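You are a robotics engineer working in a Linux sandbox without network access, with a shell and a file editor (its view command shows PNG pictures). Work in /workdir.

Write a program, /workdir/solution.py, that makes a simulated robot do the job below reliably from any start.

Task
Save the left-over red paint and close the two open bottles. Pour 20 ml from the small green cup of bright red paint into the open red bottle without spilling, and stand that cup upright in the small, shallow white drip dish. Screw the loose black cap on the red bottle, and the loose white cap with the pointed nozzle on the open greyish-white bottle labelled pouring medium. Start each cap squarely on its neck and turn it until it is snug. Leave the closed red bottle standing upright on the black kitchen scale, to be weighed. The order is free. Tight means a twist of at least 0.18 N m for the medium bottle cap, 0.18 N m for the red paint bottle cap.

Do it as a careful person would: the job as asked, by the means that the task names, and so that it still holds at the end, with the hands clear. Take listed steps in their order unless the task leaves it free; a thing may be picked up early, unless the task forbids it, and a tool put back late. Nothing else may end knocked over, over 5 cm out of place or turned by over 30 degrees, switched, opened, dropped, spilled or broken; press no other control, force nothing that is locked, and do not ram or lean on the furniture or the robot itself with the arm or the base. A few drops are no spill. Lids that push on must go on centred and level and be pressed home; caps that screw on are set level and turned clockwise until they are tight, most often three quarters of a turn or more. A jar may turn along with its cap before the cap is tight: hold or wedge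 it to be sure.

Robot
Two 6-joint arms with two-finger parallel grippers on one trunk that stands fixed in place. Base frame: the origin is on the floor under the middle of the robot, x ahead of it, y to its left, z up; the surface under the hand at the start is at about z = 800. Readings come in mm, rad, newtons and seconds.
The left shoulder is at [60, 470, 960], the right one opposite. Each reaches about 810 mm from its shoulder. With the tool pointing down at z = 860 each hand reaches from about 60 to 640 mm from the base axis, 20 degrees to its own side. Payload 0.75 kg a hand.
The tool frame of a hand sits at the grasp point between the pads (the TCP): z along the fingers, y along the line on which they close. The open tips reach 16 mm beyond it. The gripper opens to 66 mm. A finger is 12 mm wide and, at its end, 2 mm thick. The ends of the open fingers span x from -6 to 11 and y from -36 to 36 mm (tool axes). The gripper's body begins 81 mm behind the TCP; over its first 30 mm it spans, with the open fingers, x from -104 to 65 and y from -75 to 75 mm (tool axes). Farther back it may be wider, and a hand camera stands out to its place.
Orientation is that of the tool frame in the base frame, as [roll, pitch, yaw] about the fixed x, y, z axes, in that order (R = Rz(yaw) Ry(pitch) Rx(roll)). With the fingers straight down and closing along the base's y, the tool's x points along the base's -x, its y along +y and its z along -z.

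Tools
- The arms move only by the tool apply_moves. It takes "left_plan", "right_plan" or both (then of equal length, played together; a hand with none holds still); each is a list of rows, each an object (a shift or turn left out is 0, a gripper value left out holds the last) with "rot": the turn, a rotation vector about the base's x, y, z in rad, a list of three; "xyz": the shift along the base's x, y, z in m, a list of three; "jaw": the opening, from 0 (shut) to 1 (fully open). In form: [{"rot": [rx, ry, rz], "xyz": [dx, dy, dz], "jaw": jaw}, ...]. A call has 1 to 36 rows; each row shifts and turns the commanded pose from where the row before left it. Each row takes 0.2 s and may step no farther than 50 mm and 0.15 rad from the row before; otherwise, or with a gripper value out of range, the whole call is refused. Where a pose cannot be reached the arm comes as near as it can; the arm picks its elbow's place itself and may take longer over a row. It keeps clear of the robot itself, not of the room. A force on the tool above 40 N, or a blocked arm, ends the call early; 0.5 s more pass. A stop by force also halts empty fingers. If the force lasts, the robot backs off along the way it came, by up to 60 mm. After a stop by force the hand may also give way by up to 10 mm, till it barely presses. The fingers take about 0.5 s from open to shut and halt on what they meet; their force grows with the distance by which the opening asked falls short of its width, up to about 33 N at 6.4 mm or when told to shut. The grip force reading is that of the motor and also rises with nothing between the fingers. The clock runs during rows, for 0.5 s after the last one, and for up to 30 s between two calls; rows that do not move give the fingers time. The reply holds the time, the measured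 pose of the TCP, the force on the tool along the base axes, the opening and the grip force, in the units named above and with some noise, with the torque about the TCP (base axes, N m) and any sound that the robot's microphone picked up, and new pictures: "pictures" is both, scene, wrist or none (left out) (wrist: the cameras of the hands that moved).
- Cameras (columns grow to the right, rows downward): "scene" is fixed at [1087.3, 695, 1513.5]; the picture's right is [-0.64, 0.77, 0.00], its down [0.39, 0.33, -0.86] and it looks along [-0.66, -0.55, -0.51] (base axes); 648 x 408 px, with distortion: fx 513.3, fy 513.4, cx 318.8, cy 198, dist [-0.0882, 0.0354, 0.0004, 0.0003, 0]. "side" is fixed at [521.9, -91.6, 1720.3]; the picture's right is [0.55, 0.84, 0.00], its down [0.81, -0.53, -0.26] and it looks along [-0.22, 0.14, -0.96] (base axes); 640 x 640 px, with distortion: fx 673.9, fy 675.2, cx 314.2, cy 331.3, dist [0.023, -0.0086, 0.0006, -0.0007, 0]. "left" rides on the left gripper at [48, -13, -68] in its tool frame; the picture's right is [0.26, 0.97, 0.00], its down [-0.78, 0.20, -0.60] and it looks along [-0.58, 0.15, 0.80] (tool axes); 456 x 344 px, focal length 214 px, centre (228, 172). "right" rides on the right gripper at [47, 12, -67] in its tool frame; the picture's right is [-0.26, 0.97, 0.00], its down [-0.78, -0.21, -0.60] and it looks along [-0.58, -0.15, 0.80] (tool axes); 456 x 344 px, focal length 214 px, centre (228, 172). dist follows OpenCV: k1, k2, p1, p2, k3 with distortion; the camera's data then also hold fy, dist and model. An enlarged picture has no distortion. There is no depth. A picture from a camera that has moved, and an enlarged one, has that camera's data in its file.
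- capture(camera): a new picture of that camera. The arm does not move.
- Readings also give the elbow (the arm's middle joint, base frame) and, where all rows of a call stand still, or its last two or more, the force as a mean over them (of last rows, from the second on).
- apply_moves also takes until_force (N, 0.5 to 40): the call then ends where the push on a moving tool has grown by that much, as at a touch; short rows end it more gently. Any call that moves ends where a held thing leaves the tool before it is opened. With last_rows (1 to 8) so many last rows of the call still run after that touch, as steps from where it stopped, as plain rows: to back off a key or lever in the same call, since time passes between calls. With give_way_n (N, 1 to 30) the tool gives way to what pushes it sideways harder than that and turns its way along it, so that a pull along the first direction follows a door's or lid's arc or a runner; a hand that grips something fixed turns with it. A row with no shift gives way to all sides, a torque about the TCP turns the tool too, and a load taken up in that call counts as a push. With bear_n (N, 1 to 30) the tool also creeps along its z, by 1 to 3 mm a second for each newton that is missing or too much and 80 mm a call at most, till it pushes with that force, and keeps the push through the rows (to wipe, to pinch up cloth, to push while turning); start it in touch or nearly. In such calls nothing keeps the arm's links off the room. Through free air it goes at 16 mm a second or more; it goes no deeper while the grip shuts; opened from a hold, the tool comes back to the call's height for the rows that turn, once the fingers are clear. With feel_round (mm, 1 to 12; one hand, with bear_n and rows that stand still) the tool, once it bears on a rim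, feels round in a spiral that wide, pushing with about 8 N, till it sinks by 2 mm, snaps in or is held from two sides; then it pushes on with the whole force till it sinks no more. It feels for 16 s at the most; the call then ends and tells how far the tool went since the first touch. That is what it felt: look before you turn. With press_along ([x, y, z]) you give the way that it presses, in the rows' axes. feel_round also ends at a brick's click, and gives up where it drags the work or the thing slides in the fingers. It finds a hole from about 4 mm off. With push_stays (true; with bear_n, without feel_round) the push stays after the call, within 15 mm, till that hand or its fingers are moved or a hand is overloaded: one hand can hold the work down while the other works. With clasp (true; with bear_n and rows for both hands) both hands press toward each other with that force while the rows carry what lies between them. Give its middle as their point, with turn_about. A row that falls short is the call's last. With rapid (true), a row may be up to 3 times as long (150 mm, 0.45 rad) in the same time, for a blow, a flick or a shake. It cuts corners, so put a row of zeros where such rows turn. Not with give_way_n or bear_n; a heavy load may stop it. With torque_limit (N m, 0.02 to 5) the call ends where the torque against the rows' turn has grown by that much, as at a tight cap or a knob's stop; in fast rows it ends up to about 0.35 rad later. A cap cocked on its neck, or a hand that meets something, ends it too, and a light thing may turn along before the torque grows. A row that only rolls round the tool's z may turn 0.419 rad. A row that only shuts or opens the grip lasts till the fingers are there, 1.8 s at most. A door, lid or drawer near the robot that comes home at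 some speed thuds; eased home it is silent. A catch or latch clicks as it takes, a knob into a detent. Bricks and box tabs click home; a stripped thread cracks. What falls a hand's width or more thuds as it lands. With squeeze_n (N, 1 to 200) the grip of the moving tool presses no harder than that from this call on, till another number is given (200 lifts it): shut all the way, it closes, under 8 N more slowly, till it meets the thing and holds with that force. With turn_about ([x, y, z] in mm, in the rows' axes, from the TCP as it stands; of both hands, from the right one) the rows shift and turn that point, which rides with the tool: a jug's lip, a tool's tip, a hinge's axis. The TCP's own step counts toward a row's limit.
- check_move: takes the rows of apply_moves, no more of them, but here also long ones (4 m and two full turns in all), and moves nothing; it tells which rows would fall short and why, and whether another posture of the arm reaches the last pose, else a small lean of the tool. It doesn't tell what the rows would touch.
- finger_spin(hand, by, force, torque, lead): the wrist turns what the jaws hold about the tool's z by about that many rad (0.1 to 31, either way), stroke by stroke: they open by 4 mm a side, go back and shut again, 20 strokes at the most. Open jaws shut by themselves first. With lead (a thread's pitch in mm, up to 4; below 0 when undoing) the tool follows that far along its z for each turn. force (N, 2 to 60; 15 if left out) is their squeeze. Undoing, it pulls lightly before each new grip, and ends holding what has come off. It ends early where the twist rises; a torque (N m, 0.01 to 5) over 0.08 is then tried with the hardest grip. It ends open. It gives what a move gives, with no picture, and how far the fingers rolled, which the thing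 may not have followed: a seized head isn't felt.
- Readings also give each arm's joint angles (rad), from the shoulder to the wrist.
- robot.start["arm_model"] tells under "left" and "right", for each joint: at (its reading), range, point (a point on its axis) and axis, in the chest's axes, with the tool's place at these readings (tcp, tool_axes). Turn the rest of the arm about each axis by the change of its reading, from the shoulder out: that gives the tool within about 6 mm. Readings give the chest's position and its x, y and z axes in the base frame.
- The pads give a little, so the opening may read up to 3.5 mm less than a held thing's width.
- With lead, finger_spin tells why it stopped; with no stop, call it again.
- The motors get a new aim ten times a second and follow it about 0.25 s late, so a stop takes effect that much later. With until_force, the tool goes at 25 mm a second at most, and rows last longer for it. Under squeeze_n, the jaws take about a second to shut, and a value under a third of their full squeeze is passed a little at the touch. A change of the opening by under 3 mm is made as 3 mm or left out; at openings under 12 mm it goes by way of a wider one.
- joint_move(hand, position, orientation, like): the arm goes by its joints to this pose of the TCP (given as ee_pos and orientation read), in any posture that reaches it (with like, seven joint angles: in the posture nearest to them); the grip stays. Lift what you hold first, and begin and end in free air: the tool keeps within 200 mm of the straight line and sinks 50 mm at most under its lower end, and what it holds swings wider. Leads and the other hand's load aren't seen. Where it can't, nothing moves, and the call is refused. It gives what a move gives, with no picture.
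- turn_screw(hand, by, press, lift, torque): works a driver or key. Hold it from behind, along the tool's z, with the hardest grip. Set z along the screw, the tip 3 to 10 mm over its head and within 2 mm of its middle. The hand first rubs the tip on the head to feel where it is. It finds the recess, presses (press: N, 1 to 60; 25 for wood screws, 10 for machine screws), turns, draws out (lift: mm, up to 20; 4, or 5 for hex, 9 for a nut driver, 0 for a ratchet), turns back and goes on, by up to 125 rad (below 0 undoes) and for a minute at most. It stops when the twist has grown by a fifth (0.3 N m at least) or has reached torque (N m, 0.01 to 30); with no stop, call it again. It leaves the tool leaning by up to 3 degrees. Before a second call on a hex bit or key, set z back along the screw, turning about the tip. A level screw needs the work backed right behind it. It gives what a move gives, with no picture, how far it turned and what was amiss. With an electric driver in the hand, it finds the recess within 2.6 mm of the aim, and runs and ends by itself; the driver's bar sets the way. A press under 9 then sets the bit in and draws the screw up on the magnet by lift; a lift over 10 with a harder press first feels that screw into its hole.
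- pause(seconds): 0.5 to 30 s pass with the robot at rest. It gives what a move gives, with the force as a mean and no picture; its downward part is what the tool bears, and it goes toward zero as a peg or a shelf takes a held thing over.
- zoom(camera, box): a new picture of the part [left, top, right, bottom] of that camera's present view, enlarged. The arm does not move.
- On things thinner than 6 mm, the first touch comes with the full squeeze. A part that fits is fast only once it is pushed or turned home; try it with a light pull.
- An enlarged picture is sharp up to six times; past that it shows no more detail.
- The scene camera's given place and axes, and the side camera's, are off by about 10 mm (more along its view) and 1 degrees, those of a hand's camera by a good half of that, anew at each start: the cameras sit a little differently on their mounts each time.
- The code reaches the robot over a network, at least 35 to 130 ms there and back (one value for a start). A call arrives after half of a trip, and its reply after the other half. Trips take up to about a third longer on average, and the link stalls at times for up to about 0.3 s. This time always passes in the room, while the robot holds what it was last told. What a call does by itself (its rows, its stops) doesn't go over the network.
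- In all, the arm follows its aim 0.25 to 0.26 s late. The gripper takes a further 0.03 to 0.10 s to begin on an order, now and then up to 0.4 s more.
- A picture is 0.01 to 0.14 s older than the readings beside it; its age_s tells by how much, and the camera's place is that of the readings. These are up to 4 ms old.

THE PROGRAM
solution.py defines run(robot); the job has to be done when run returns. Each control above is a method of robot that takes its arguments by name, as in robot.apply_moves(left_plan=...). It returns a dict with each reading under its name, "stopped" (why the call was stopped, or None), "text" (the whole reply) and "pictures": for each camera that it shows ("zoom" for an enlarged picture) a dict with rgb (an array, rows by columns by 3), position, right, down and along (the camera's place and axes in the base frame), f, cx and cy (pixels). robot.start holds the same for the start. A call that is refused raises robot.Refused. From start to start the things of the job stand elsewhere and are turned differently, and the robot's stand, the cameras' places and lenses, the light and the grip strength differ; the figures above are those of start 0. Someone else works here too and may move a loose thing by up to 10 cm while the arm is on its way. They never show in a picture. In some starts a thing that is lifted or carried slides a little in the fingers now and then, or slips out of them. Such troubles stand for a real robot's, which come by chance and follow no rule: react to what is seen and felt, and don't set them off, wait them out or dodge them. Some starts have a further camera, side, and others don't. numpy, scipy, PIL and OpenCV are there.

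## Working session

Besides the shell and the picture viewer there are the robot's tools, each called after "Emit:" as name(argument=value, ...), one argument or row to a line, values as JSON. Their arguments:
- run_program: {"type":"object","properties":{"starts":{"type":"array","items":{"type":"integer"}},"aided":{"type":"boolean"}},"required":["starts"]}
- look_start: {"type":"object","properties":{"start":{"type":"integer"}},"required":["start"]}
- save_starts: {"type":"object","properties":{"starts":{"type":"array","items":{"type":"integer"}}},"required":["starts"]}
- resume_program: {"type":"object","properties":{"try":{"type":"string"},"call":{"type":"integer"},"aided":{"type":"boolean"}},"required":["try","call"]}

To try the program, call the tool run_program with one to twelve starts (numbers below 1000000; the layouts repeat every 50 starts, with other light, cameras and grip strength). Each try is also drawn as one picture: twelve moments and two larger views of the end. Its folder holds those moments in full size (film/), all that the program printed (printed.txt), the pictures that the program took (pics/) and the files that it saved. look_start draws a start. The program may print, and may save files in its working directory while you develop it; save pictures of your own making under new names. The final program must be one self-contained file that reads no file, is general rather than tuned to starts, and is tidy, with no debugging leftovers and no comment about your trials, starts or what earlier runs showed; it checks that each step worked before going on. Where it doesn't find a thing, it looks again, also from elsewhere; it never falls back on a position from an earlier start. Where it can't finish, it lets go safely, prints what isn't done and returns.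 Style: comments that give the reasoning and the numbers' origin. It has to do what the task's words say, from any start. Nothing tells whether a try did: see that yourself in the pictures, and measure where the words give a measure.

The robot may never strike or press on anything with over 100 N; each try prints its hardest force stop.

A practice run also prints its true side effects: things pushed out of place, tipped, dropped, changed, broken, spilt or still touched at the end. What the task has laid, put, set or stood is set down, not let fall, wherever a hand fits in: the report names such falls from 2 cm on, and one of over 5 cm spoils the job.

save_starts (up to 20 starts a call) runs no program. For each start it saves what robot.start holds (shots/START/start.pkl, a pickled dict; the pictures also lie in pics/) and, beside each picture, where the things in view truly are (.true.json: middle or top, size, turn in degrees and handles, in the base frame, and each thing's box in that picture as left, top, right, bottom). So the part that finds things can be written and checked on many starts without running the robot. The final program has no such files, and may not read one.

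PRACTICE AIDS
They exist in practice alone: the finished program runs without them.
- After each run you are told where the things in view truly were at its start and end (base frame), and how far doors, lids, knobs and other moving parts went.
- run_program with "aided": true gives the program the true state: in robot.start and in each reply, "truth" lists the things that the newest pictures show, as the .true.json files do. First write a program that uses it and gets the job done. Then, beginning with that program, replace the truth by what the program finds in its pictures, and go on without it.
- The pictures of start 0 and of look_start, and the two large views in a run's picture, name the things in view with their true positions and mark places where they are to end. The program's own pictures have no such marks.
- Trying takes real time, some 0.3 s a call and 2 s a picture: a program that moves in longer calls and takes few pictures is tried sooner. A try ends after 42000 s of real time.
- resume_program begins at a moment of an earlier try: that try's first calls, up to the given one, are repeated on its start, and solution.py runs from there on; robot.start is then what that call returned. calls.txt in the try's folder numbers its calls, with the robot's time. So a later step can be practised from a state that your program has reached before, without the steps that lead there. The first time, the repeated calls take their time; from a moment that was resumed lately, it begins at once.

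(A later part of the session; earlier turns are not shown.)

```bash
cd /workdir; cat dev/src/30_arm.py
```

```text
# ---------------------------------------------------------------- the arms

class Kinematics:
    """Waist, shoulder, elbow, forearm roll, wrist pitch and wrist roll, with the lengths and
    ranges that the robot reports (its third joint is a dummy)."""

    def __init__(self, start, name):
        model = start["arm_model"][name]
        points = np.array(model["point"]) + start["chest position"]
        self.side = 1 if name == "left" else -1
        self.shoulder = points[1]
        upper = points[3] - points[1]
        self.upper, self.fore = norm(upper), norm(points[5] - points[3])
        self.hand = norm(np.add(model["tcp"], start["chest position"]) - points[5])
        outward = heading(-self.side * model["at"][0])
        self.crook = np.arctan2(upper @ outward, upper[2]) - model["at"][1]  # the upper arm is L-shaped
        self.low, self.high = np.delete(model["range"], 2, axis=0).T

    def links(self, q):
        """The elbow, the wrist and the tool's pose."""
        waist = rot_z(-self.side * q[0])
        elbow = self.shoulder + waist @ rot_y(q[1] + self.crook)[:, 2] * self.upper
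        fore = waist @ rot_y(q[1] + q[2])
        wrist = elbow + fore[:, 2] * self.fore
        R = fore @ rot_z(-self.side * q[3]) @ rot_y(q[4]) @ rot_z(-self.side * q[5])
        return elbow, wrist, Pose(wrist + R[:, 2] * self.hand, R)

    def forward(self, q):
        return self.links(q)[2]

    def jacobian(self, q):
        here = self.forward(q)
        return jacobian(lambda x: self.forward(x).minus(here), q)[1]

    def inverse(self, pose, like=None, slack=0.0):
        """Joint angles for the pose, elbow up and nearest to like, or None. The wrist keeps slack
        (mm) of its reach in hand, and the joints 0.1 rad of their ranges for their offsets."""
        w = pose.p - pose.axis * self.hand - self.shoulder
        if not 150 < norm(w) < self.upper + self.fore - 1 - slack:
            return None
        bend = np.arccos((w @ w - self.upper ** 2 - self.fore ** 2) / (2 * self.upper * self.fore))
        lean = np.arctan2(norm(w[:2]), w[2]) - np.arctan2(self.fore * np.sin(bend),
                                                          self.upper + self.fore * np.cos(bend))
        M = (rot_z(bearing(w)) @ rot_y(lean + bend)).T @ pose.R
        like = np.zeros(6) if like is None else like
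        options = [np.array([-self.side * bearing(w), lean - self.crook, bend + self.crook,
                             -self.side * np.arctan2(k * M[1, 2], k * M[0, 2]),
                             k * np.arccos(np.clip(M[2, 2], -1, 1)),
                             -self.side * np.arctan2(k * M[2, 1], -k * M[2, 0])]) for k in (1, -1)]
        q = min(options, key=lambda q: abs(q[3] - like[3]))
        if abs(q[4]) < 0.3:
            q = self.calmed(pose, q, like[3])
        return q if q is not None and (q > self.low + 0.1).all() and (q < self.high - 0.1).all() else None

    def calmed(self, pose, q, roll):
        """With the wrist nearly straight, the least lean to the side would spin the forearm. This
        keeps its roll, at the price of a degree or two at the tool."""
        change = q[3] - roll
        q = np.r_[q[:3], roll, q[4] * np.cos(change), wrap(q[5] + change)]
        weight, keep = 1 / np.repeat([0.05, 0.01], 3), np.diag([0, 0, 0, 1 / 0.05 ** 2, 0, 0])
        for _ in range(3):
            J = self.jacobian(q) * weight[:, None]
            q = q + np.linalg.solve(J.T @ J + keep, J.T @ (pose.minus(self.forward(q)) * weight) - keep @ (q - roll))
        miss = pose.minus(self.forward(q))
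        return q if norm(miss[:3]) < 0.3 and norm(miss[3:]) < 0.04 else None


class Calibration:
    """Where a hand and its camera truly are, given the motors' readings. The unknowns are an offset
    for each joint, a sag with the lever of the weight for four of them, and the camera's seat."""

    # Spreads of the unknowns: the wrist's joints carry most of the stated 2 to 6 degrees, the
    # camera's seat is off by some 7 mm and half a degree.
    SPREAD = np.r_[0.015, 0.015, 0.02, 0.05, 0.04, 0.05, [0.01] * 4, [7.0] * 3, [0.007] * 3]
    # What such a model leaves unexplained in one picture's pose (mm, rad).
    SLACK = np.repeat([0.5, 0.002], 3)

    def __init__(self, kinematics, mount):
        self.kin, self.mount = kinematics, mount
        self.x = np.zeros(16)
        self.sightings = []  # (joint readings, located camera pose, weight matrix)
        self.local = np.zeros(6)  # what the model leaves over at the newest sighting, as joint angles

    def error(self, q, x=None):
        x = self.x if x is None else x
        upper, fore = np.sin(q[1] + self.kin.crook), np.sin(q[1] + q[2])
        ahead = (rot_y(q[1] + q[2]) @ rot_z(q[3]) @ rot_y(q[4]))[:, 2]
        pitch = fore * np.cos(q[3]) * np.cos(q[4]) + np.cos(q[1] + q[2]) * np.sin(q[4])
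        levers = [upper + 0.6 * fore + 0.1 * ahead[0], fore + 0.2 * ahead[0],
                  -fore * np.sin(q[3]) * np.sin(q[4]), pitch]
        return x[:6] + np.r_[0, x[6:10] * levers, 0] + self.local

    def seat(self, x=None):
        return self.mount.plus((self.x if x is None else x)[10:])

    def camera(self, q, x=None):
        return self.kin.forward(q + self.error(q, x)) * self.seat(x)

    def add(self, q, pose, normal):
        # Neighbouring patches overlap, so a fit is about three times less sure than it seems.
        spread = 9 * np.linalg.inv(normal + 1e-6 * np.eye(6)) + np.diag(self.SLACK ** 2)
        self.sightings.append((q, pose, np.linalg.cholesky(np.linalg.inv(spread)).T))

    def misfit(self, x, shifts=None):
        rows = [x / self.SPREAD]
        for k, (q, pose, weight) in enumerate(self.sightings):
            e = weight @ (self.camera(q, x).minus(pose) - (0 if shifts is None else shifts[k]))
            rows.append(e / (1 + e @ e / 25) ** 0.25)  # one bad fit must not bend the whole model
        return np.concatenate(rows)

    def refit(self):
        self.local = np.zeros(6)
        self.x = least_squares(self.misfit, self.x, x_scale=self.SPREAD, max_nfev=6).x

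    def anchor(self, q, pose, normal):
        """Makes the model agree with one located picture, for the moves near by."""
        self.local = np.zeros(6)
        true = q + self.error(q)
        J = jacobian(lambda a: (self.kin.forward(a) * self.seat()).minus(pose), true)
        self.local = -np.linalg.solve(J[1].T @ normal @ J[1] / 9 + np.eye(6) / 0.004 ** 2, J[1].T @ normal @ J[0] / 9)


class Arm:
    """Moves one hand to true poses, through the calibration and against the joints' friction."""

    # Half the band (rad) within which a joint's command may move before the joint follows; measured
    # by stepping the joints to and fro.
    PLAY = np.array([0.002, 0.016, 0.007, 0.002, 0.0037, 0.0025])

    # How far the commands lie ahead of the joints in the middle of that band, for the arm's weight.
    DROOP = np.array([0.0, -0.004, -0.006, 0.0, -0.008, 0.0])

    def __init__(self, link, name):
        start = link.robot.start
        self.link, self.name = link, name
        self.kin = Kinematics(start, name)
        self.cal = Calibration(self.kin, self.read_pose().inverse() * View(start["pictures"][name]).pose)
        self.lead = np.zeros(6)  # how far each joint's command is ahead of the joint

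    def reading(self, what):
        return self.link.readings[f"{self.name}_{what}"]

    def read_pose(self):
        return Pose(self.reading("ee_pos"), Rotation.from_euler("xyz", self.reading("orientation")).as_matrix())

    def read_joints(self, pose=None):
        """The joint readings come in steps of 1.5 mrad; the tool's pose is finer and refines them."""
        q = np.delete(self.reading("joint angles"), 2)
        weight = 1 / np.repeat([0.1, 0.0004], 3)
        J = self.kin.jacobian(q) * weight[:, None]
        miss = (pose or self.read_pose()).minus(self.kin.forward(q)) * weight
        return q + np.linalg.solve(J.T @ J + np.eye(6) / 0.002 ** 2, J.T @ miss)

    @property
    def joints(self):
        q = self.read_joints()
        return q + self.cal.error(q)

    @property
    def pose(self):
        return self.kin.forward(self.joints)

    @property
    def gap(self):
        return self.reading("finger_gap")

    def send(self, rows, **options):
        """Plays rows; returns why they were stopped, or None."""
        for k in range(0, len(rows), 36):
            stopped = self.link.call("apply_moves", **{f"{self.name}_plan": rows[k:k + 36]}, **options)["stopped"]
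            if stopped:
                return stopped
        return None

    def follow(self, path, rest=1, **options):
        """Goes through true joint angles, one set a row. Each joint's command is put ahead by its
        play in the direction in which it is to move."""
        q = self.read_joints()
        command, rows, anchor = q + self.DROOP + self.lead, [], q.copy()
        for goal in path:
            goal = goal - self.cal.error(goal - self.cal.error(q))
            moving = abs(goal - anchor) > 0.0012
            self.lead = np.where(moving, np.sign(goal - anchor) * self.PLAY, self.lead)
            anchor = np.where(moving, goal, anchor)
            step = self.kin.forward(goal + self.DROOP + self.lead).minus(self.kin.forward(command))
            parts = int(max(norm(step[:3]) / 49, norm(step[3:]) / 0.148)) + 1
            rows += [{"xyz": list(step[:3] / parts / 1000), "rot": list(step[3:] / parts)}] * parts
            command = goal + self.DROOP + self.lead
        stopped = self.send(rows + [{"xyz": [0, 0, 0]}] * rest, **options)
        self.lead = np.clip(command - self.DROOP - self.read_joints(), -self.PLAY, self.PLAY)
        if stopped and "until_force" not in options and "torque_limit" not in options:
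            raise Trouble(f"the {self.name} arm was stopped: {stopped}")
        return stopped

    @staticmethod
    def eased(steps):
        """Fractions of a way that start and end gently and at no time exceed 1 / steps a row."""
        ramp = np.arange(1, 4) / 4
        speeds = np.r_[ramp, np.ones(max(0, int(np.ceil(steps)) - 3)), ramp[::-1]] if steps > 1 else np.ones(1)
        return np.cumsum(speeds) / speeds.sum()

    def straight(self, start, goal, speed, like):
        """Joint angles along a straight line at speed (mm/s), or None if it leaves the arm's reach.
        The tool turns with the arm's plane, which spares the wrist."""
        def plane(p):
            return rot_z(bearing(p - self.kin.shoulder))
        way, path = goal.minus(start), [like]
        first = plane(start.p).T @ start.R
        twist = rotvec(plane(goal.p).T @ goal.R @ first.T)
        for t in self.eased(max(norm(way[:3]), 250 * norm(way[3:])) / (0.2 * speed)):
            p = start.p + t * way[:3]
            path.append(self.kin.inverse(Pose(p, plane(p) @ turn(t * twist) @ first), path[-1]))
            if path[-1] is None or abs(path[-1] - path[-2]).max() > 1:
                return None
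        return path[1:]

    def line(self, goal, speed=120, **options):
        path = self.straight(self.pose, goal, speed, self.joints)
        if path is None:
            raise Trouble(f"the {self.name} arm can't reach {goal.p.round()}")
        return self.follow(path, **options)

    def swing(self, goal, speed=200):
        """Goes to joint angles along a straight line in joint space."""
        q = self.joints
        poses = [self.kin.forward(q + t * (goal - q)) for t in np.linspace(0, 1, 9)]
        steps = np.array([b.minus(a) for a, b in zip(poses, poses[1:])])
        length = 8 * max(norm(steps[:, :3]).max(), 290 * norm(steps[:, 3:]).max())
        self.follow([q + t * (goal - q) for t in self.eased(length / (0.2 * speed))])

    def settle(self, goal, within=0.7, point=(0, 0, 0), tries=6):
        """Takes out what friction has left, for a point given in the tool's frame. The shoulder and
        elbow move in jerks of a millimetre or two, so the last bit is left to the light joints
        at the cost of a few tenths of a degree. Returns the distance that remains."""
        weight, offset = 1 / np.repeat([0.3, 0.005], 3), Pose(point)
        for attempt in range(tries + 1):
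            q = self.joints
            here = self.kin.forward(q) * offset
            miss = (goal * offset).minus(here)
            if attempt == tries or norm(miss[:3]) < within and norm(miss[3:]) < 0.012 * max(1, within):
                return norm(miss[:3])
            J = jacobian(lambda x: (self.kin.forward(x) * offset).minus(here), q)[1] * weight[:, None]
            best = None
            for held, jerk in (([1, 2], 0), ([1], 3), ([], 8)):
                damping = np.full(6, 1 / 0.05)
                damping[held] = 1e6
                dq = np.linalg.solve(J.T @ J + np.diag(damping ** 2), J.T @ (miss * weight))
                cost = norm(J @ dq - miss * weight) ** 2 + jerk
                if best is None or cost < best[0]:
                    best = cost, dq
            self.follow([q + best[1]], rest=2)

    def go(self, goal, speed=120, within=0.7, point=(0, 0, 0)):
        self.line(goal, speed)
        return self.settle(goal, within, point)

    def jaws(self, gap, squeeze=200):
        """Opens to gap (mm) or, at 0, shuts with a force of squeeze (N)."""
        self.send([{"jaw": gap / 66}] + [{"xyz": [0, 0, 0]}] * 3, squeeze_n=squeeze)
```

```bash
cd /workdir; cat dev/src/40_link.py dev/src/50_shape.py dev/src/55_things.py
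```

```text
# ---------------------------------------------------------------- the robot and its cameras

def tool_axes(azimuth, tilt=0.0, roll=0.0):
    """Fingers down, then tilted toward the azimuth; at roll 0 the camera trails behind and below."""
    return rot_z(azimuth) @ rot_y(np.pi - tilt) @ rot_z(roll)


class Link:
    """The robot's controls, with the newest readings kept."""

    def __init__(self, robot):
        self.robot, self.readings = robot, dict(robot.start)

    def call(self, control, **arguments):
        reply = getattr(self.robot, control)(**arguments)
        self.readings.update(reply)
        return reply


class Eyes:
    """Pictures with true camera poses, all in one frame that agrees with the arms."""

    def __init__(self, link, arms):
        self.link, self.arms = link, arms
        pictures = link.robot.start["pictures"]
        self.lens = {name: View(picture) for name, picture in pictures.items()}
        self.fixed = {name: self.lens[name].pose for name in ("side", "scene") if name in pictures}
        self.table = None

    def camera_pose(self, name):
        return self.fixed[name] if name in self.fixed else self.arms[name].cal.camera(self.arms[name].read_joints())

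    def take(self, name, box=None):
        if box is None:
            view = View(self.link.call("capture", camera=name)["pictures"][name])
        else:
            view = View(self.link.call("zoom", camera=name, box=[int(round(b)) for b in box])["pictures"]["zoom"])
        view.name = name
        if name in self.fixed:
            view.pose = self.fixed[name]
        else:
            arm = self.arms[name]
            view.joints = arm.read_joints(view.pose * arm.cal.mount.inverse())
            view.pose = arm.cal.camera(view.joints)
        return view

    def close_up(self, name, point, radius):
        """An enlarged picture of the ball of that radius about a point, or None if out of view."""
        lens = self.lens[name]
        lens.pose = self.camera_pose(name)
        depth = (point - lens.pose.p) @ lens.pose.axis
        middle = lens.pixels(point)
        if depth < 20 or not lens.inside(middle):
            return None
        # Past six times an enlargement shows nothing more.
        half = np.clip(lens.f * radius / depth / lens.size.min(), 1 / 12, 0.5) * lens.size
        middle = np.clip(middle, half, lens.size - half)
        return self.take(name, np.r_[middle - half, middle + half])

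    def look(self, arm):
        """A hand's picture; where it shows enough of the table, it also improves the calibration."""
        view = self.take(arm.name)
        fit = self.table.locate(view, (2, 0.01))
        if fit:
            arm.cal.anchor(view.joints, view.pose, fit[0])
            view.pose = arm.cal.camera(view.joints)
        return view

    def survey(self, park):
        """Maps the table from a fixed camera, then finds that camera's true pose and both arms'
        errors together, from hand pictures in different postures."""
        source = next(iter(self.fixed))
        w, h = self.lens[source].size / 2
        tiles = [self.take(source, (x, y, x + w, y + h)) for x in (0, w) for y in (0, h)]
        self.table = TableMap(tiles)
        views, leans = {name: [] for name in self.arms}, {name: [] for name in self.arms}
        for name, arm in self.arms.items():
            for (x, y, z), tilt, roll in SURVEY:
                place = np.array([x, y * arm.kin.side, z])
                axes = tool_axes(bearing(place - arm.kin.shoulder), tilt, roll * arm.kin.side)
                arm.swing(arm.kin.inverse(Pose(place, axes)))
                view = self.take(name)
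                fit = self.table.locate(view, (12, 0.05))
                if fit:
                    arm.cal.add(view.joints, view.pose, fit[0])
                    views[name].append(view)
                    leans[name].append(np.linalg.solve(fit[0] + 1e-6 * np.eye(6), fit[1]))
            park(arm)
            if len(views[name]) < 2:
                raise Trouble(f"the {name} hand's camera doesn't recognise the table")
        left, right = self.arms["left"].cal, self.arms["right"].cal
        spread = np.repeat([12, 0.017], 3)  # as stated for the fixed cameras

        def misfit(x):
            return np.r_[left.misfit(x[:16], np.array(leans["left"]) @ x[32:]),
                         right.misfit(x[16:32], np.array(leans["right"]) @ x[32:]), x[32:] / spread]
        x = least_squares(misfit, np.zeros(38), x_scale=np.r_[left.SPREAD, right.SPREAD, spread], max_nfev=20).x
        left.x, right.x = x[:16], x[16:32]
        self.fixed[source] = self.fixed[source].plus(x[32:])
        for tile in tiles:
            tile.pose = self.fixed[source]
        self.table = TableMap(tiles)
        for name, arm in self.arms.items():
            arm.cal.sightings = []
            for view in views[name]:
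                view.pose = arm.cal.camera(view.joints)
                fit = self.table.locate(view, (2, 0.01))
                if fit:
                    arm.cal.add(view.joints, view.pose, fit[0])
                    self.table.add(view)
            arm.cal.refit()
        for name in list(self.fixed)[1:]:
            view = self.take(name)
            if self.table.locate(view, (12, 0.02)):
                self.fixed[name] = view.pose
            else:
                del self.fixed[name]
        return tiles + views["left"] + views["right"]


# Survey poses of the left hand (place, tilt, roll), mirrored for the right: high above everything,
# looking at the table from different sides so that each joint's offset shows.
SURVEY = [((330, 250, 1070), -0.35, 0.0), ((360, 90, 1070), 0.0, 1.3),
          ((540, 130, 1080), 0.6, -2.5), ((400, 30, 1100), 0.9, -2.7)]


# ---------------------------------------------------------------- shapes and their outlines

class Shape:
    """A thing about an upright axis, with its origin in the middle of its foot. The profile lists
    (radius, height) from the foot up; a radius may be a list for equal steps round the axis.
    Creases are the indices of those corners that show as a line also when seen face on."""

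    ANGLES = np.arange(72) * 2 * np.pi / 72

    def __init__(self, profile, creases):
        corners = [(np.interp(self.ANGLES, np.arange(np.size(r)) * 2 * np.pi / np.size(r), np.atleast_1d(r),
                              period=2 * np.pi), z) for r, z in profile]
        rings, self.crease = [corners[0]], [0 in creases]
        for k, ((r0, z0), (r1, z1)) in enumerate(zip(corners, corners[1:]), 1):
            parts = int(abs(z1 - z0) / 2.5) + 1
            rings += [(r0 + t * (r1 - r0), z0 + t * (z1 - z0)) for t in np.arange(1, parts + 1) / parts]
            self.crease += [False] * (parts - 1) + [k in creases]
        self.radii, self.heights = np.array([r for r, _ in rings]), np.array([z for _, z in rings], float)
        self.mesh = np.stack([self.radii * np.cos(self.ANGLES), self.radii * np.sin(self.ANGLES),
                              self.heights[:, None] + 0 * self.radii], -1)
        self.height, self.radius = self.heights.max(), self.radii.max()

    def depth(self, points):
        """How far points lie inside the side wall (below 0: outside); far out above or below."""
        z = points[..., 2]
        ring = np.interp(z, self.heights, np.arange(len(self.heights)))
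        column = np.round(np.arctan2(points[..., 1], points[..., 0]) / self.ANGLES[1]).astype(int) % 72
        low = np.minimum(ring.astype(int), len(self.heights) - 2)
        radius = self.radii[low, column] + (ring - low) * (self.radii[low + 1, column] - self.radii[low, column])
        return np.minimum(radius - norm(points[..., :2]), np.minimum(z, self.height - z))

    def outline(self, eye):
        """The pieces of line that an eye at that place sees: their middles and their vectors."""
        around, along = np.roll(self.mesh, -1, 1) - self.mesh, np.diff(self.mesh, axis=0)
        facing = (np.cross(around[:-1] + around[1:], along) * (eye - self.mesh[:-1])).sum(-1) > 0
        below = np.r_[np.full((1, 72), eye[2] < 0), facing]
        above = np.r_[facing, np.full((1, 72), eye[2] > self.height)]
        level = (below != above) | (below | above) & np.array(self.crease)[:, None]
        upright = (facing != np.roll(facing, 1, 1)) & (along[..., 2] > 0)
        points = np.r_[(self.mesh + around / 2)[level], (self.mesh[:-1] + along / 2)[upright]]
        vectors = np.r_[around[level], along[upright]]
        seen = ~self.hides(points, eye)
        return points[seen], vectors[seen]

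    def hides(self, points, eye):
        steps = np.linspace(0, 1, 40)[1:, None, None] ** 1.5 * 1.1 * max(self.height, 2 * self.radius)
        return (self.depth(points + steps * unit(eye - points)) > 0.5).any(0)


def edge_strengths(view, points, vectors, offsets, grain):
    """How strong an edge the picture has across each piece of line, at offsets (mm) from it: from
    0 to 1, and about a half for a step of 6 %. Also gives the directions of those offsets."""
    across = unit(np.cross(vectors, points - view.pose.p))
    scale = view.f / np.median((points - view.pose.p) @ view.pose.axis)  # pixels a mm
    blur = max(0.6 * grain * scale, 0.7)
    tones = np.log(cv2.GaussianBlur(view.rgb.astype(np.float32), None, blur) + 20)
    pixels = view.pixels(points[:, None] + offsets[:, None] * across[:, None])
    slope = np.gradient(sample(tones, pixels), offsets, axis=1)
    step = 2.5 * blur / scale * norm(slope) / np.sqrt(3)
    # Only the crests count, or the broad flanks of a strong edge would outweigh a faint one.
    crest = step / np.maximum(maximum_filter1d(step, 7, axis=1), 1e-6)
    return step / (step + 0.06) * crest ** 2 * view.inside(pixels), across


def fit_outline(shape, pose, views, spread, hidden=None):
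    """Shifts and turns a shape, by up to twice the spread along and about its own axes, till its
    outline lies on the pictures' edges. hidden(points, eye) tells what other things cover.
    Returns the pose and the mean strength of the edges under the outline."""
    guess, spread = pose, np.array(spread, float)
    free = spread > 0
    lever = np.repeat([1, max(shape.radius, shape.height / 2)], 3)
    reach = 2 * spread
    for _ in range(8):
        grain = max((reach * lever).max() / 10, 0.2)
        offsets = np.arange(-30, 31) * grain / 2
        strengths, moves, weights = [], [], []
        for view in views:
            points, vectors = shape.outline(pose.inverse().at(view.pose.p))
            placed = pose.at(points)
            keep = view.inside(view.pixels(placed))
            if hidden:
                keep &= ~hidden(placed, view.pose.p)
            if keep.sum() < 10:
                continue
            strength, across = edge_strengths(view, placed[keep], vectors[keep] @ pose.R.T, offsets, grain)
            across = across @ pose.R
            strengths.append(strength)
            moves.append(np.c_[across, np.cross(points[keep], across)][:, free])
            weights.append(norm(np.cross(vectors[keep] @ pose.R.T, unit(placed[keep] - view.pose.p))))
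        if not strengths:
            return guess, 0.0
        strengths, moves, weights = map(np.concatenate, (strengths, moves, weights))
        weights /= weights.sum()
        rows = np.arange(len(moves))
        off = (guess.inverse() * pose).minus(Pose([0, 0, 0]))[free]

        def score(x):
            at = np.clip(x @ moves.T / (grain / 2) + 30, 0, 59.999)
            low = at.astype(int)
            fits = (strengths[rows, low] * (low + 1 - at) + strengths[rows, low + 1] * (at - low)) @ weights
            return fits - 0.003 * (((x + off) / spread[free]) ** 2).sum(-1), fits
        best, random = np.zeros(free.sum()), np.random.default_rng(0)
        for width in (1, 0.3, 0.1, 0.03):
            tries = np.r_[[best], best + width * reach[free] * random.uniform(-1, 1, (250 * free.sum(), free.sum()))]
            best = tries[score(tries)[0].argmax()]
        x = np.zeros(6)
        x[free] = best
        pose = pose * Pose(x[:3], turn(x[3:]))
        if grain <= 0.2:
            break
        reach = reach / 2.5
    return pose, score(best)[1]


def bottle_shape(radius, shoulder, neck, collar, height):
    """A round shoulder leads from the body to the neck, whose wall is 1.5 mm thick."""
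    arc = np.linspace(0, 1.25, 5)
    dome = zip(radius - (radius - neck) * (1 - np.cos(arc)) / (1 - np.cos(arc[-1])),
               shoulder + (collar - shoulder) * np.sin(arc) / np.sin(arc[-1]))
    return Shape([(radius - 2, 0), (radius, 3), *dome, (neck, height), (neck - 1.5, height)], [7, 8])


def cup_shape():
    """A paper cone with a pinched spout along x and a rolled rim 2 mm thick."""
    rim = np.array([33.8, 32.1, 29.9, 27.6, 25.5, 24.7, 25.5, 26.3, 26.7, 26.9, 27.0, 27.1,
                    27.1, 27.1, 27.2, 27.2, 27.1, 27.0, 26.9, 26.8, 26.7, 26.6, 26.5, 26.4,
                    26.1, 25.4, 24.5, 23.3, 22.0, 20.4, 18.7, 18.7, 20.7, 23.0, 26.3, 30.6])
    wall = [(22.1 + 5 * z / 52 + (rim - 26.7) * (z / 52) ** 1.3, z) for z in (0, 13, 26, 39, 52)]
    return Shape(wall + [(rim + 2.1, 52.6), (rim + 2.1, 53.4), (rim, 53.6)], [6, 7])


# All sizes were measured on calibrated close-ups of the things, in mm.
SHAPES = {
    "cup": cup_shape(),
    "dish": Shape([(26.6, 0), (27.7, 11), (26.4, 11)], [1]),
    "red bottle": bottle_shape(26.4, 117, 14.85, 138, 149.4),
    "medium bottle": bottle_shape(30.0, 121, 15.6, 144, 160),
    "black cap": Shape([(17.9, 0), (17.9, 15.4), (17.4, 15.9)], [2]),
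    "white cap": Shape([(18.7, 0), (18.7, 14.8), (18.1, 15.4), (7.7, 15.4), (4.2, 28.4), (2.4, 47.6)], [2, 3, 5]),
}


# The hand behind its fingers, as boxes (low and high corner, tool frame) measured on pictures of it:
# the fingers' rail, the camera, the motor with the block on its stalk, and the wrist.
HAND_BOXES = np.array([[(-21, -76, -99), (21, 76, -73)], [(15, -28, -96), (66, 28, -69)],
                       [(-116, -26, -139), (20, 26, -96)], [(-30, -30, -230), (30, 30, -133)]], float)


def hand_distance(points, gap):
    """Distances of points in the tool's frame from the fingers and from the rest of the hand."""
    def box(outside):
        return norm(np.maximum(outside, 0)) + np.minimum(outside.max(-1), 0)
    x, y, z = np.moveaxis(points, -1, 0)
    back = np.clip(16 - z, 0, 68)  # the fingers grow wider and thicker from their tips backward
    fingers = box(np.stack([np.maximum(-3 - 0.36 * back - x, x - 8.5 - 0.28 * back),
                            np.maximum(gap / 2 - abs(y), abs(y) - gap / 2 - 2.5 - 0.4 * back),
                            abs(z + 29) - 45], -1))
    return fingers, np.min([box(np.maximum(low - points, points - high)) for low, high in HAND_BOXES], 0)
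```

```bash
cd /workdir; cat dev/build.sh dev/dbg.py dev/x0.py dev/e7.py dev/off.py dev/show.py dev/layouts.py
```

```text
#!/bin/bash
# build.sh [extra files]: library (+ extras) -> solution.py
cd /workdir; cat dev/src/*.py > dev/lib.py; cat dev/lib.py "$@" > solution.py; python3 -m py_compile solution.py
# ---- development helpers
import pickle, time, types
np.set_printoptions(suppress=True,precision=2,linewidth=170)
LOG=[]
_take=Eyes.take
def _logged(self,name,box=None):
    v=_take(self,name,box); v.truth=self.link.readings.get('truth'); v.time=self.link.readings.get('time_s'); v.tag=TAG[0]; v.box=box
    v.hands={n:(a.pose.p,a.pose.R,a.gap) for n,a in self.arms.items()}
    LOG.append(v); return v
Eyes.take=_logged
TAG=['']
def plain(o):
    if isinstance(o,Pose): return ('pose',o.p,o.R)
    if isinstance(o,(list,tuple)): return [plain(x) for x in o]
    if isinstance(o,dict): return {k:plain(x) for k,x in o.items()}
    if isinstance(o,View): return {k:plain(x) for k,x in o.__dict__.items() if not k.startswith('_')}
    return o
def dump(extra=None):
    pickle.dump((plain(LOG),plain(extra)),open('log.pkl','wb'))
def truth(link):
    return {t['name']:t for t in link.readings.get('truth') or []}
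def save_state(name,link,arms,eyes,extra=None):
    """for resume_program"""
    st=dict(arms={n:dict(kin=a.kin.__dict__,x=a.cal.x,mount=a.cal.mount,sight=a.cal.sightings,local=a.cal.local,lead=a.lead) for n,a in arms.items()},
            lens=eyes.lens,fixed=eyes.fixed,table=eyes.table.__dict__,extra=extra,calls=CALLS[0],readings={k:v for k,v in link.readings.items() if k!='pictures'})
    pickle.dump(plain(st),open(f'state_{name}.pkl','wb')); print('state',name,'at call',CALLS[0])
CALLS=[0]
_call=Link.call
def _counted(self,control,**a):
    CALLS[0]+=1
    return _call(self,control,**a)
Link.call=_counted
def unplain(o):
    if isinstance(o,tuple) and o and isinstance(o[0],str) and o[0]=='pose': return Pose(o[1],o[2])
    if isinstance(o,list): return [unplain(x) for x in o]
    if isinstance(o,dict):
        d={k:unplain(x) for k,x in o.items()}
        if 'rgb' in d and 'K' in d:
            v=View.__new__(View); v.__dict__.update(d); return v
        return d
    return o
def load_state(robot,path):
    st=unplain(pickle.load(open(path,'rb')))
    link=Link(robot); link.readings=dict(st['readings']); link.readings.update(robot.start); CALLS[0]=st['calls']
    arms={}
    for n,d in st['arms'].items():
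        a=Arm.__new__(Arm); a.link,a.name=link,n; a.kin=Kinematics.__new__(Kinematics); a.kin.__dict__.update(d['kin'])
        a.cal=Calibration(a.kin,d['mount']); a.cal.x=d['x']; a.cal.sightings=[tuple(s) for s in d['sight']]; a.cal.local=d.get('local',np.zeros(6)); a.lead=d['lead']; arms[n]=a
    eyes=Eyes.__new__(Eyes); eyes.link,eyes.arms,eyes.lens,eyes.fixed=link,arms,st['lens'],st['fixed']
    eyes.table=TableMap.__new__(TableMap); eyes.table.__dict__.update(st['table'])
    return link,arms,eyes,st['extra']
NAMES=['red paint cup','red paint bottle','pouring medium bottle','shallow drip dish','red paint bottle cap','medium bottle cap']
MOVES=[]; CMD={}
_send=Arm.send
def _tracked(self,rows,**o):
    c=CMD.get(self.name) or self.read_pose(); q0=self.read_joints(); cs=[c]
    for r in rows: c=c.plus(np.r_[np.array(r.get('xyz',[0,0,0]))*1000,r.get('rot',[0,0,0])]); cs.append(c)
    s=_send(self,rows,**o); CMD[self.name]=c
    MOVES.append(dict(arm=self.name,cmd=cs,q0=q0,q=self.read_joints(),gap=self.gap,o=o,stopped=s,F=self.reading('wrist_force'),T=self.reading('wrist_torque'),tag=TAG[0],kin=self.kin.__dict__,t=self.link.readings['time_s']))
    return s
Arm.send=_tracked
def dump(extra=None):
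    pickle.dump((plain(LOG),plain(extra)),open('log.pkl','wb')); pickle.dump(plain(MOVES),open('moves.pkl','wb'))
TRUE={'cup':'red paint cup','dish':'shallow drip dish','red bottle':'red paint bottle','medium bottle':'pouring medium bottle','black cap':'red paint bottle cap','white cap':'medium bottle cap'}
def hid(arms):
    hands=[(a.pose.inverse(),a.gap) for a in arms.values()]
    def f(points,eye):
        P=points+np.r_[np.arange(0,60,2.5),np.arange(60,300,12)][:,None,None]*unit(eye-points)
        ok=norm(P-points)<norm(eye-points)-30
        out=np.zeros(len(points),bool)
        for inv,gap in hands:
            a,b=hand_distance(inv.at(P),gap); out|=((np.minimum(a,b)<1)&ok).any(0)
        return out
    return f
def measure(eyes,name,pose,cams,spread,tag=None):
    sh=SHAPES[name]; TAG[0]=tag or name
    vs=[eyes.close_up(c,pose.at([0,0,sh.height/2]),np.hypot(sh.height/2,sh.radius)+2*spread[0]) for c in cams]
    vs=[v for v in vs if v is not None]
    p,q=fit_outline(sh,pose,vs,spread,hid(eyes.arms))
    for v in vs: v.fit=(name,p)
    return p,q
def stand(name): return [3,3,0,0,0,.2 if name=='cup' else 0]
def initial(eyes,T):
    W={}
    for n,t in TRUE.items():
        p=Pose([*T[t]['centre'][:2],800],rot_z(np.radians(T[t]['yaw']+19 if n=='cup' else 0)))
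        W[n],q=measure(eyes,n,p,eyes.fixed,stand(n)); print(n,W[n].minus(p),round(q,2))
    return W
def rep(a,txt=''):
    r=a.link.readings
    print(txt,'t',r['time_s'],'p',a.pose.p,'gap',a.gap,'ff',a.reading('finger_force'),'F',a.reading('wrist_force'),'T',a.reading('wrist_torque'),'q',a.joints)
def display(eyes,T,cams=('side',)):
    TAG[0]='display'
    return [eyes.close_up(c,np.array(T['kitchen scale']['centre'])+[-88,0,9],40) for c in cams]
def park(arm): arm.swing(arm.kin.inverse(Pose([300,470*arm.kin.side,1130],tool_axes(0))))
def aimed(arm,target,dist,azimuth,elev,roll):
    seat=arm.cal.seat()
    look=rot_z(azimuth)@np.array([np.cos(elev),0,-np.sin(elev)])
    best=None
    for tilt in np.arange(-1,2.4,.05):
        for da in np.arange(-.5,.5,.05):
            R=tool_axes(azimuth+da,tilt,roll); c=(R@seat.axis)@look
            if best is None or c>best[0]: best=c,R
    R=best[1]
    return Pose(target-look*dist-R@seat.p,R)

def lip_of(phi):
    rim=SHAPES['cup'].mesh[-1]; return rim[(rim@heading(phi)).argmax()]+heading(phi)*1.0
def pourpose(B,az,t,across=-3,clear=4,low=8,phi=0):
    mouth=B.at([0,0,149.4]); Rc=rot_z(az)@rot_y(t)@rot_z(-phi); c=Pose(mouth+heading(az)*across+[0,0,low]-Rc@lip_of(phi),Rc)
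    pts=B.at(SHAPES['red bottle'].mesh[-18:].reshape(-1,3))
    while SHAPES['cup'].depth(c.inverse().at(pts)).max()>-clear: c=c.shifted([0,0,.25])
    return c
def pourpose(B,az,t,across=7,clear=3,low=7,phi=np.pi,high=28):
    mouth=B.at([0,0,149.4]); Rc=rot_z(az)@rot_y(t)@rot_z(-phi); c=Pose(mouth+heading(az)*across+[0,0,low]-Rc@lip_of(phi),Rc)
    pts=B.at(SHAPES['red bottle'].mesh[-18:].reshape(-1,3)); h=low
    while SHAPES['cup'].depth(c.inverse().at(pts)).max()>-clear/np.cos(min(t,1.1))-4*max(0,1-t/.5):
        c=c.shifted([0,0,.25] if h<high else -.25*heading(az)); h+=.25
    return c
def tilt_to(L,B,az,held,t0,t1,rate=8,**k):
    ts=np.radians(t0+(t1-t0)*Arm.eased(abs(t1-t0)/(rate*.2))); path=[L.joints]
    for t in ts: path.append(L.kin.inverse(pourpose(B,az,t,**k)*held.inverse(),path[-1]))
    L.follow(path[1:],rest=0)
def neck(a,p,tilt,h=140.5):
    Rm=tool_axes(bearing(p-a.kin.shoulder),tilt); return Pose(p+[0,0,h]-Rm@[8.5,0,16]+heading(bearing(p-a.kin.shoulder))*-3,Rm)
def relook(eyes,a,name,pose,cams=()):
    TAG[0]='look'; eyes.look(a); p,q=measure(eyes,name,pose,[a.name,*cams],stand(name)); print('relook',name,p.minus(pose),round(q,2)); return p
def run(robot):
    link,arms,eyes,T=load_state(robot,'/workdir/runs/010_start3/state_survey.pkl'); L,R=arms['left'],arms['right']
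    try:
        for a,p in ((R,[520,-60,1100]),(L,[500,0,1100])):
            p=np.array(p,float)
            for roll in (0,np.pi/2,2.9):
                a.swing(a.kin.inverse(Pose(p,tool_axes(bearing(p-a.kin.shoulder),1.57,roll))))
                TAG[0]='hand'; v=eyes.close_up('side',a.pose.at([0,0,-100]),150)
            park(a)
    finally: dump()
import sys,pickle,glob,json,time; sys.path.insert(0,'/workdir/dev')
from lib import *
from mont import mont
np.set_printoptions(suppress=True,precision=2,linewidth=170)
def unplain(o):
    if isinstance(o,tuple) and o[0]=='pose': return Pose(o[1],o[2])
    if isinstance(o,list): return [unplain(x) for x in o]
    if isinstance(o,dict):
        d={k:unplain(x) for k,x in o.items()}
        if 'rgb' in d and 'K' in d:
            v=View.__new__(View); v.__dict__.update(d); return v
        return d
    return o
def load(run):
    a,b=pickle.load(open(run+'/log.pkl','rb')); return unplain(a),unplain(b)
def bgr(v): return v.rgb[...,::-1].copy()
def draw(v,shape,pose,scale=2,col=(0,255,0),im=None,gain=1.4):
    if im is None: im=cv2.resize(np.clip(bgr(v)*gain,0,255).astype(np.uint8),None,fx=scale,fy=scale,interpolation=cv2.INTER_CUBIC)
    P,_=shape.outline(pose.inverse().at(v.pose.p))
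    for u in (v.pixels(pose.at(P))+.5)*scale-.5:
        if abs(u).max()<1e4: cv2.circle(im,(int(u[0]*16),int(u[1]*16)),14,col,-1,cv2.LINE_AA,4)
    return im
def crop(im,v,c,rad,scale,size=400):
    u=(v.pixels(c)+.5)*scale; r=v.f*rad/norm(c-v.pose.p)*scale
    M=np.array([[size/2/r,0,size/2-u[0]*size/2/r],[0,size/2/r,size/2-u[1]*size/2/r]])
    return cv2.warpAffine(im,M,(size,size),flags=cv2.INTER_LINEAR)
from off import *
run=sys.argv[1]; tags=sys.argv[2].split(','); cols=int(sys.argv[3]); size=int(sys.argv[4]); sel=eval('np.s_['+sys.argv[5]+']') if len(sys.argv)>5 else np.s_[:]
V,X=load('runs/'+run)
vs=[v for v in V if any(v.tag.startswith(t) for t in tags) or tags==['all']][sel]
ims=[]
for v in vs:
    s=size/v.rgb.shape[1]
    im=draw(v,SHAPES[v.fit[0]],v.fit[1],1.5) if hasattr(v,'fit') else np.clip(bgr(v)*1.3,0,255).astype(np.uint8)
    im=cv2.resize(im,(size,int(v.rgb.shape[0]*s)),interpolation=cv2.INTER_AREA); h=int(size*.755)
    if im.shape[0]>h: im=im[(im.shape[0]-h)//2:][:h]
    ims.append(im)
mont(ims,'dev/m1.png',cols,1,[f'{v.tag} {v.name} {v.time}' for v in vs]); print(len(vs))
from off import *
def layout(s):
    T={}
    for f in glob.glob(f'/workdir/shots/{s}/pics/*.true.json'):
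        d=json.load(open(f)); d=d if isinstance(d,list) else d.get('things',d)
        for t in d: T.setdefault(t['name'],t)
    return T
if __name__=='__main__':
    L=np.array([60,470]);R=np.array([60,-470])
    st=pickle.load(open('shots/0/start.pkl','rb')); k=Kinematics(st,'left'); print(k.low,k.high)
    print('s  cupL cupR spout-rel | redL redR | medL medR | dishL dishR | panL | blackR whiteR | shift')
    for s in range(50):
        T=layout(s); P=lambda n: np.array((T[n].get('centre') or T[n].get('top'))[:2]) if n in T else np.full(2,np.nan)
        c=P('red paint cup'); rel=np.degrees(wrap(np.radians(T['red paint cup']['yaw']+20)-bearing(c-L)))
        print('%2d %4.0f %4.0f %4.0f | %4.0f %4.0f | %4.0f %4.0f | %4.0f %4.0f | %4.0f | %4.0f %4.0f |'%(s,norm(c-L),norm(c-R),rel,norm(P('red paint bottle')-L),norm(P('red paint bottle')-R),norm(P('pouring medium bottle')-L),norm(P('pouring medium bottle')-R),norm(P('shallow drip dish')-L),norm(P('shallow drip dish')-R),norm(P('kitchen scale pan')-L),norm(P('red paint bottle cap')-R),norm(P('medium bottle cap')-R)),(P('kitchen scale')-[380,250]).astype(int))
```

```bash
cd /workdir; cat dev/e6.py; ls runs/020_start3 runs/020_start3/pics | head -80; cat runs/020_start3/printed.txt | tail -50
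```

```text
def run(robot):
    link,arms,eyes,T=load_state(robot,'/workdir/runs/010_start3/state_survey.pkl'); L,R=arms['left'],arms['right']
    try:
        W=initial(eyes,T); n='red bottle'
        g=neck(L,W[n].p,.45); L.swing(L.kin.inverse(g.shifted([0,0,70]))); L.go(g.shifted([0,0,30]),within=2)
        p=relook(eyes,L,n,W[n]); g=neck(L,p.p,.45); L.go(g,60); L.jaws(0,15); L.go(g.shifted([0,0,12]),40,2)
        spot=np.array([285,10,800.]); g=neck(L,spot,.45); L.line(g.shifted([0,0,12]),60); L.go(g.shifted([0,0,5]),30,1); L.line(g.shifted([0,0,-1]),20); L.jaws(66); L.line(g.shifted([0,0,50]))
        def side(p):
            Rm=tool_axes(bearing(p-L.kin.shoulder),1.48); return Pose(p+[0,0,82]-Rm@[3,0,6],Rm)
        g=side(spot); pre=g.shifted(-g.axis*60); print(L.kin.inverse(pre)); L.line(L.pose.shifted(-heading(bearing(spot-L.kin.shoulder))*50)); L.swing(L.kin.inverse(pre.shifted([0,0,100]))); L.go(pre.shifted([0,0,4]),60,2); rep(L,'pre')
        p=relook(eyes,L,n,Pose(spot),eyes.fixed); g=side(p.p); print(L.go(g,40)); rep(L,'at'); L.jaws(0,25); rep(L,'shut')
        B,q=measure(eyes,n,p,['scene','side'],[1,1,0,.01,.01,0]); print('held',B.minus(p),q)
        c='black cap'
        def top(p,roll=0): return Pose(p+[0,0,20.5],tool_axes(bearing(p-R.kin.shoulder),0,roll))
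        g=top(W[c].p); R.swing(R.kin.inverse(g.shifted([0,0,200]))); R.go(g.shifted([0,0,45]),within=2); p=relook(eyes,R,c,W[c]); g=top(p.p); print(R.go(g,40,.5)); rep(R,'at'); R.jaws(0,15); rep(R,'shut')
        held=R.pose.inverse()*p; R.line(g.shifted([0,0,200])); g=top(B.at([0,0,149.4]),-2.85); R.swing(R.kin.inverse(g.shifted([0,0,40]))); R.go(g.shifted([0,0,12]),40,1)
        TAG[0]='look'; v=eyes.look(R); print(v.support,R.cal.local)
        p,q=measure(eyes,c,R.pose*held,['right','scene'],[1,1,1,.02,.02,0]); print('in hand',p.minus(R.pose*held),q,R.pose.inverse().at(p.p),p.axis,R.pose.axis); held=R.pose.inverse()*p
        B2,q=measure(eyes,n,B,['right'],stand(n)); print('bottle',B2.minus(B),q)
        goal=Pose(B2.at([0,0,151.5]),R.pose.R@held.R); g=R.pose.shifted(goal.p-(R.pose*held).p); print(R.go(g,15,.4)); rep(R,'over')
        for cam in ('right','scene','left'): TAG[0]='seat'; eyes.close_up(cam,B.at([0,0,150]),35)
        save_state('over',link,arms,eyes,(T,W,CMD,held,B2))
        for k in range(8):
            g=g.shifted([0,0,-2]); R.line(g,10); print('down',g.p[2],((R.pose*held).p-B2.p),R.reading('wrist_force'))
            if R.pose.p[2]-g.p[2]>2.5: break
        for cam in ('right','scene','left'): TAG[0]='seat'; eyes.close_up(cam,B.at([0,0,150]),35)
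        save_state('seated',link,arms,eyes,(T,W,CMD,held,B2))
        for k in range(14):
            s=R.send([{'rot':list(R.read_pose().axis*.2),'xyz':[0,0,-.0001]}]*2); print('turn',R.joints[5].round(2),((R.pose*held).p-B2.p),R.reading('wrist_force'),R.reading('wrist_torque'),s,[l for l in link.readings['text'].split('\n') if 'ound' in l or 'heard' in l])
            if k%4==3: TAG[0]='seat'; eyes.close_up('scene',B.at([0,0,150]),35)
            if abs(R.reading('wrist_torque')[2])>.35: break
        print(link.readings['text'])
        save_state('turned',link,arms,eyes,(T,W,CMD,held,B2))
    finally: dump()
runs/020_start3:
calls.txt
film
film.png
log.pkl
moves.pkl
pics
printed.txt
solution.py
state_over.pkl
state_seated.pkl
state_turned.pkl

runs/020_start3/pics:
034_scene.json
034_scene.png
035_zoom.json
035_zoom.png
036_zoom.json
036_zoom.png
037_zoom.json
037_zoom.png
038_zoom.json
038_zoom.png
039_zoom.json
039_zoom.png
040_zoom.json
040_zoom.png
041_zoom.json
041_zoom.png
042_zoom.json
042_zoom.png
043_zoom.json
043_zoom.png
044_zoom.json
044_zoom.png
045_zoom.json
045_zoom.png
046_zoom.json
046_zoom.png
052_left.json
052_left.png
053_zoom.json
053_zoom.png
080_left.json
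080_left.png
081_zoom.json
081_zoom.png
082_zoom.json
082_zoom.png
083_zoom.json
083_zoom.png
094_zoom.json
094_zoom.png
095_zoom.json
095_zoom.png
102_right.json
102_right.png
103_zoom.json
103_zoom.png
118_right.json
118_right.png
119_zoom.json
119_zoom.png
120_zoom.json
120_zoom.png
121_zoom.json
121_zoom.png
130_zoom.json
130_zoom.png
131_zoom.json
131_zoom.png
132_zoom.json
132_zoom.png
137_zoom.json
137_zoom.png
138_zoom.json
138_zoom.png
139_zoom.json
139_zoom.png
held [-1.48 -0.25  0.    0.01 -0.02  0.  ] 0.43636942219593555
relook black cap [ 0.25 -0.35  0.    0.    0.    0.  ] 0.45
0.4590985840028681
at t 145.0 p [357.67 -91.9  820.26] gap 66.0 ff 0.0 F [-9.8, -13.2, 0.2] T [0.27, -0.33, 0.01] q [ 0.9   0.62  1.48  0.    1.05 -0.  ]
shut t 147.8 p [357.06 -90.6  820.36] gap 35.0 ff 13.3 F [-8.3, -10.8, 2.0] T [0.0, -0.11, 0.0] q [ 0.91  0.62  1.48  0.    1.05 -0.  ]
26 [ 0. -0.  0.  0.  0. -0.]
in hand [ 0.77 -0.7   0.24  0.   -0.03  0.  ] 0.5176874094974258 [ 0.21 -0.09 20.12] [-0.03  0.01  1.  ] [ 0.   -0.01 -1.  ]
bottle [0.34 0.34 0.01 0.   0.   0.  ] 0.3116053778131203
1.7641501175991638
over t 172.9 p [278.59   8.71 973.34] gap 35.0 ff 12.8 F [-2.8, -6.9, -8.0] T [0.41, -0.14, 0.01] q [ 1.14  0.64  0.91 -0.    1.59 -2.85]
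state over at call 109
down 969.5880789026289 [ -3.46  -2.47 149.62] [3.2, 8.5, 6.1]
down 967.5880789026289 [ -3.32  -1.79 148.89] [-8.9, -17.8, -3.7]
down 965.5880789026289 [ -3.04  -1.44 148.63] [7.6, 17.7, 17.5]
state seated at call 115
turn -2.46 [ -2.54  -1.99 143.14] [-2.8, -6.0, 0.0] [0.42, -0.11, 0.0] None []
turn -2.05 [ -2.91  -2.29 141.69] [-0.6, -2.2, 0.2] [0.21, -0.02, 0.01] None []
turn -1.65 [ -2.93  -2.49 141.09] [1.6, 3.3, 3.8] [0.0, 0.08, -0.02] None []
turn -1.25 [ -3.29  -2.46 140.52] [-2.4, -4.9, -1.6] [0.18, 0.03, 0.03] None []
turn -0.85 [ -3.19  -2.55 140.45] [-7.3, -16.7, -3.3] [0.33, -0.04, -0.01] None []
turn -0.45 [ -3.18  -2.84 139.35] [-5.3, -10.4, -2.1] [0.5, 0.04, 0.06] None []
turn -0.05 [ -3.7   -3.07 139.15] [-1.2, -3.9, 1.5] [0.25, 0.48, 0.07] None []
turn 0.35 [ -3.8   -3.14 139.23] [-8.4, -18.4, -6.9] [0.75, 0.11, 0.06] None []
turn 0.75 [ -4.12  -3.   139.01] [2.3, 5.8, 6.1] [-0.07, 0.46, 0.05] None []
turn 1.15 [ -4.04  -2.92 138.87] [-10.3, -20.0, -5.8] [0.77, -0.23, 0.07] None []
turn 1.56 [ -4.28  -2.97 138.39] [-6.6, -12.9, -3.5] [0.5, -0.16, 0.06] None []
turn 1.95 [ -4.3   -3.15 138.1 ] [-1.3, -1.0, 2.3] [0.15, 0.24, 0.04] None []
turn 2.36 [ -4.77  -3.67 138.04] [0.2, 1.7, 3.8] [-0.19, 0.33, 0.09] None []
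turn 2.76 [ -5.08  -3.87 137.74] [-7.5, -19.1, -4.6] [0.46, 0.35, 0.08] None []
time_s: 193.7
left_ee_pos: [253.3, 1.3, 883.0]
left_orientation: [2.443, 1.482, 1.215]
left_wrist_force: [-0.7, -0.7, 2.2]
left_wrist_torque: [0.05, -0.22, -0.04]
left_finger_gap: 50.6
left_finger_force: 22.1
left_joint angles: [1.148, 0.569, 0.0, 2.246, -0.086, -1.176, -0.031]
left_elbow: [147.0, 277.0, 1181.1]
right_ee_pos: [278.1, 8.8, 958.1]
right_orientation: [3.14, 0.038, 1.52]
right_wrist_force: [-7.5, -19.1, -4.6]
right_wrist_torque: [0.46, 0.35, 0.08]
right_finger_gap: 35.0
right_finger_force: 13.7
right_joint angles: [1.148, 0.672, 0.0, 0.901, -0.014, 1.604, 2.77]
right_elbow: [155.1, -257.1, 1157.9]
right joints allow a turn about the tool's z of: [0.175, -5.76]
chest position: [0.1, 0.2, 959.9]
chest axes: [[1.0, 0.0, 0.0], [0.0, 1.0, 0.0], [0.0, 0.0, 1.0]]
state turned at call 132
```

```bash
cd /workdir; python3 dev/show.py 020_start3 seat 3 520
```

```text
9
```

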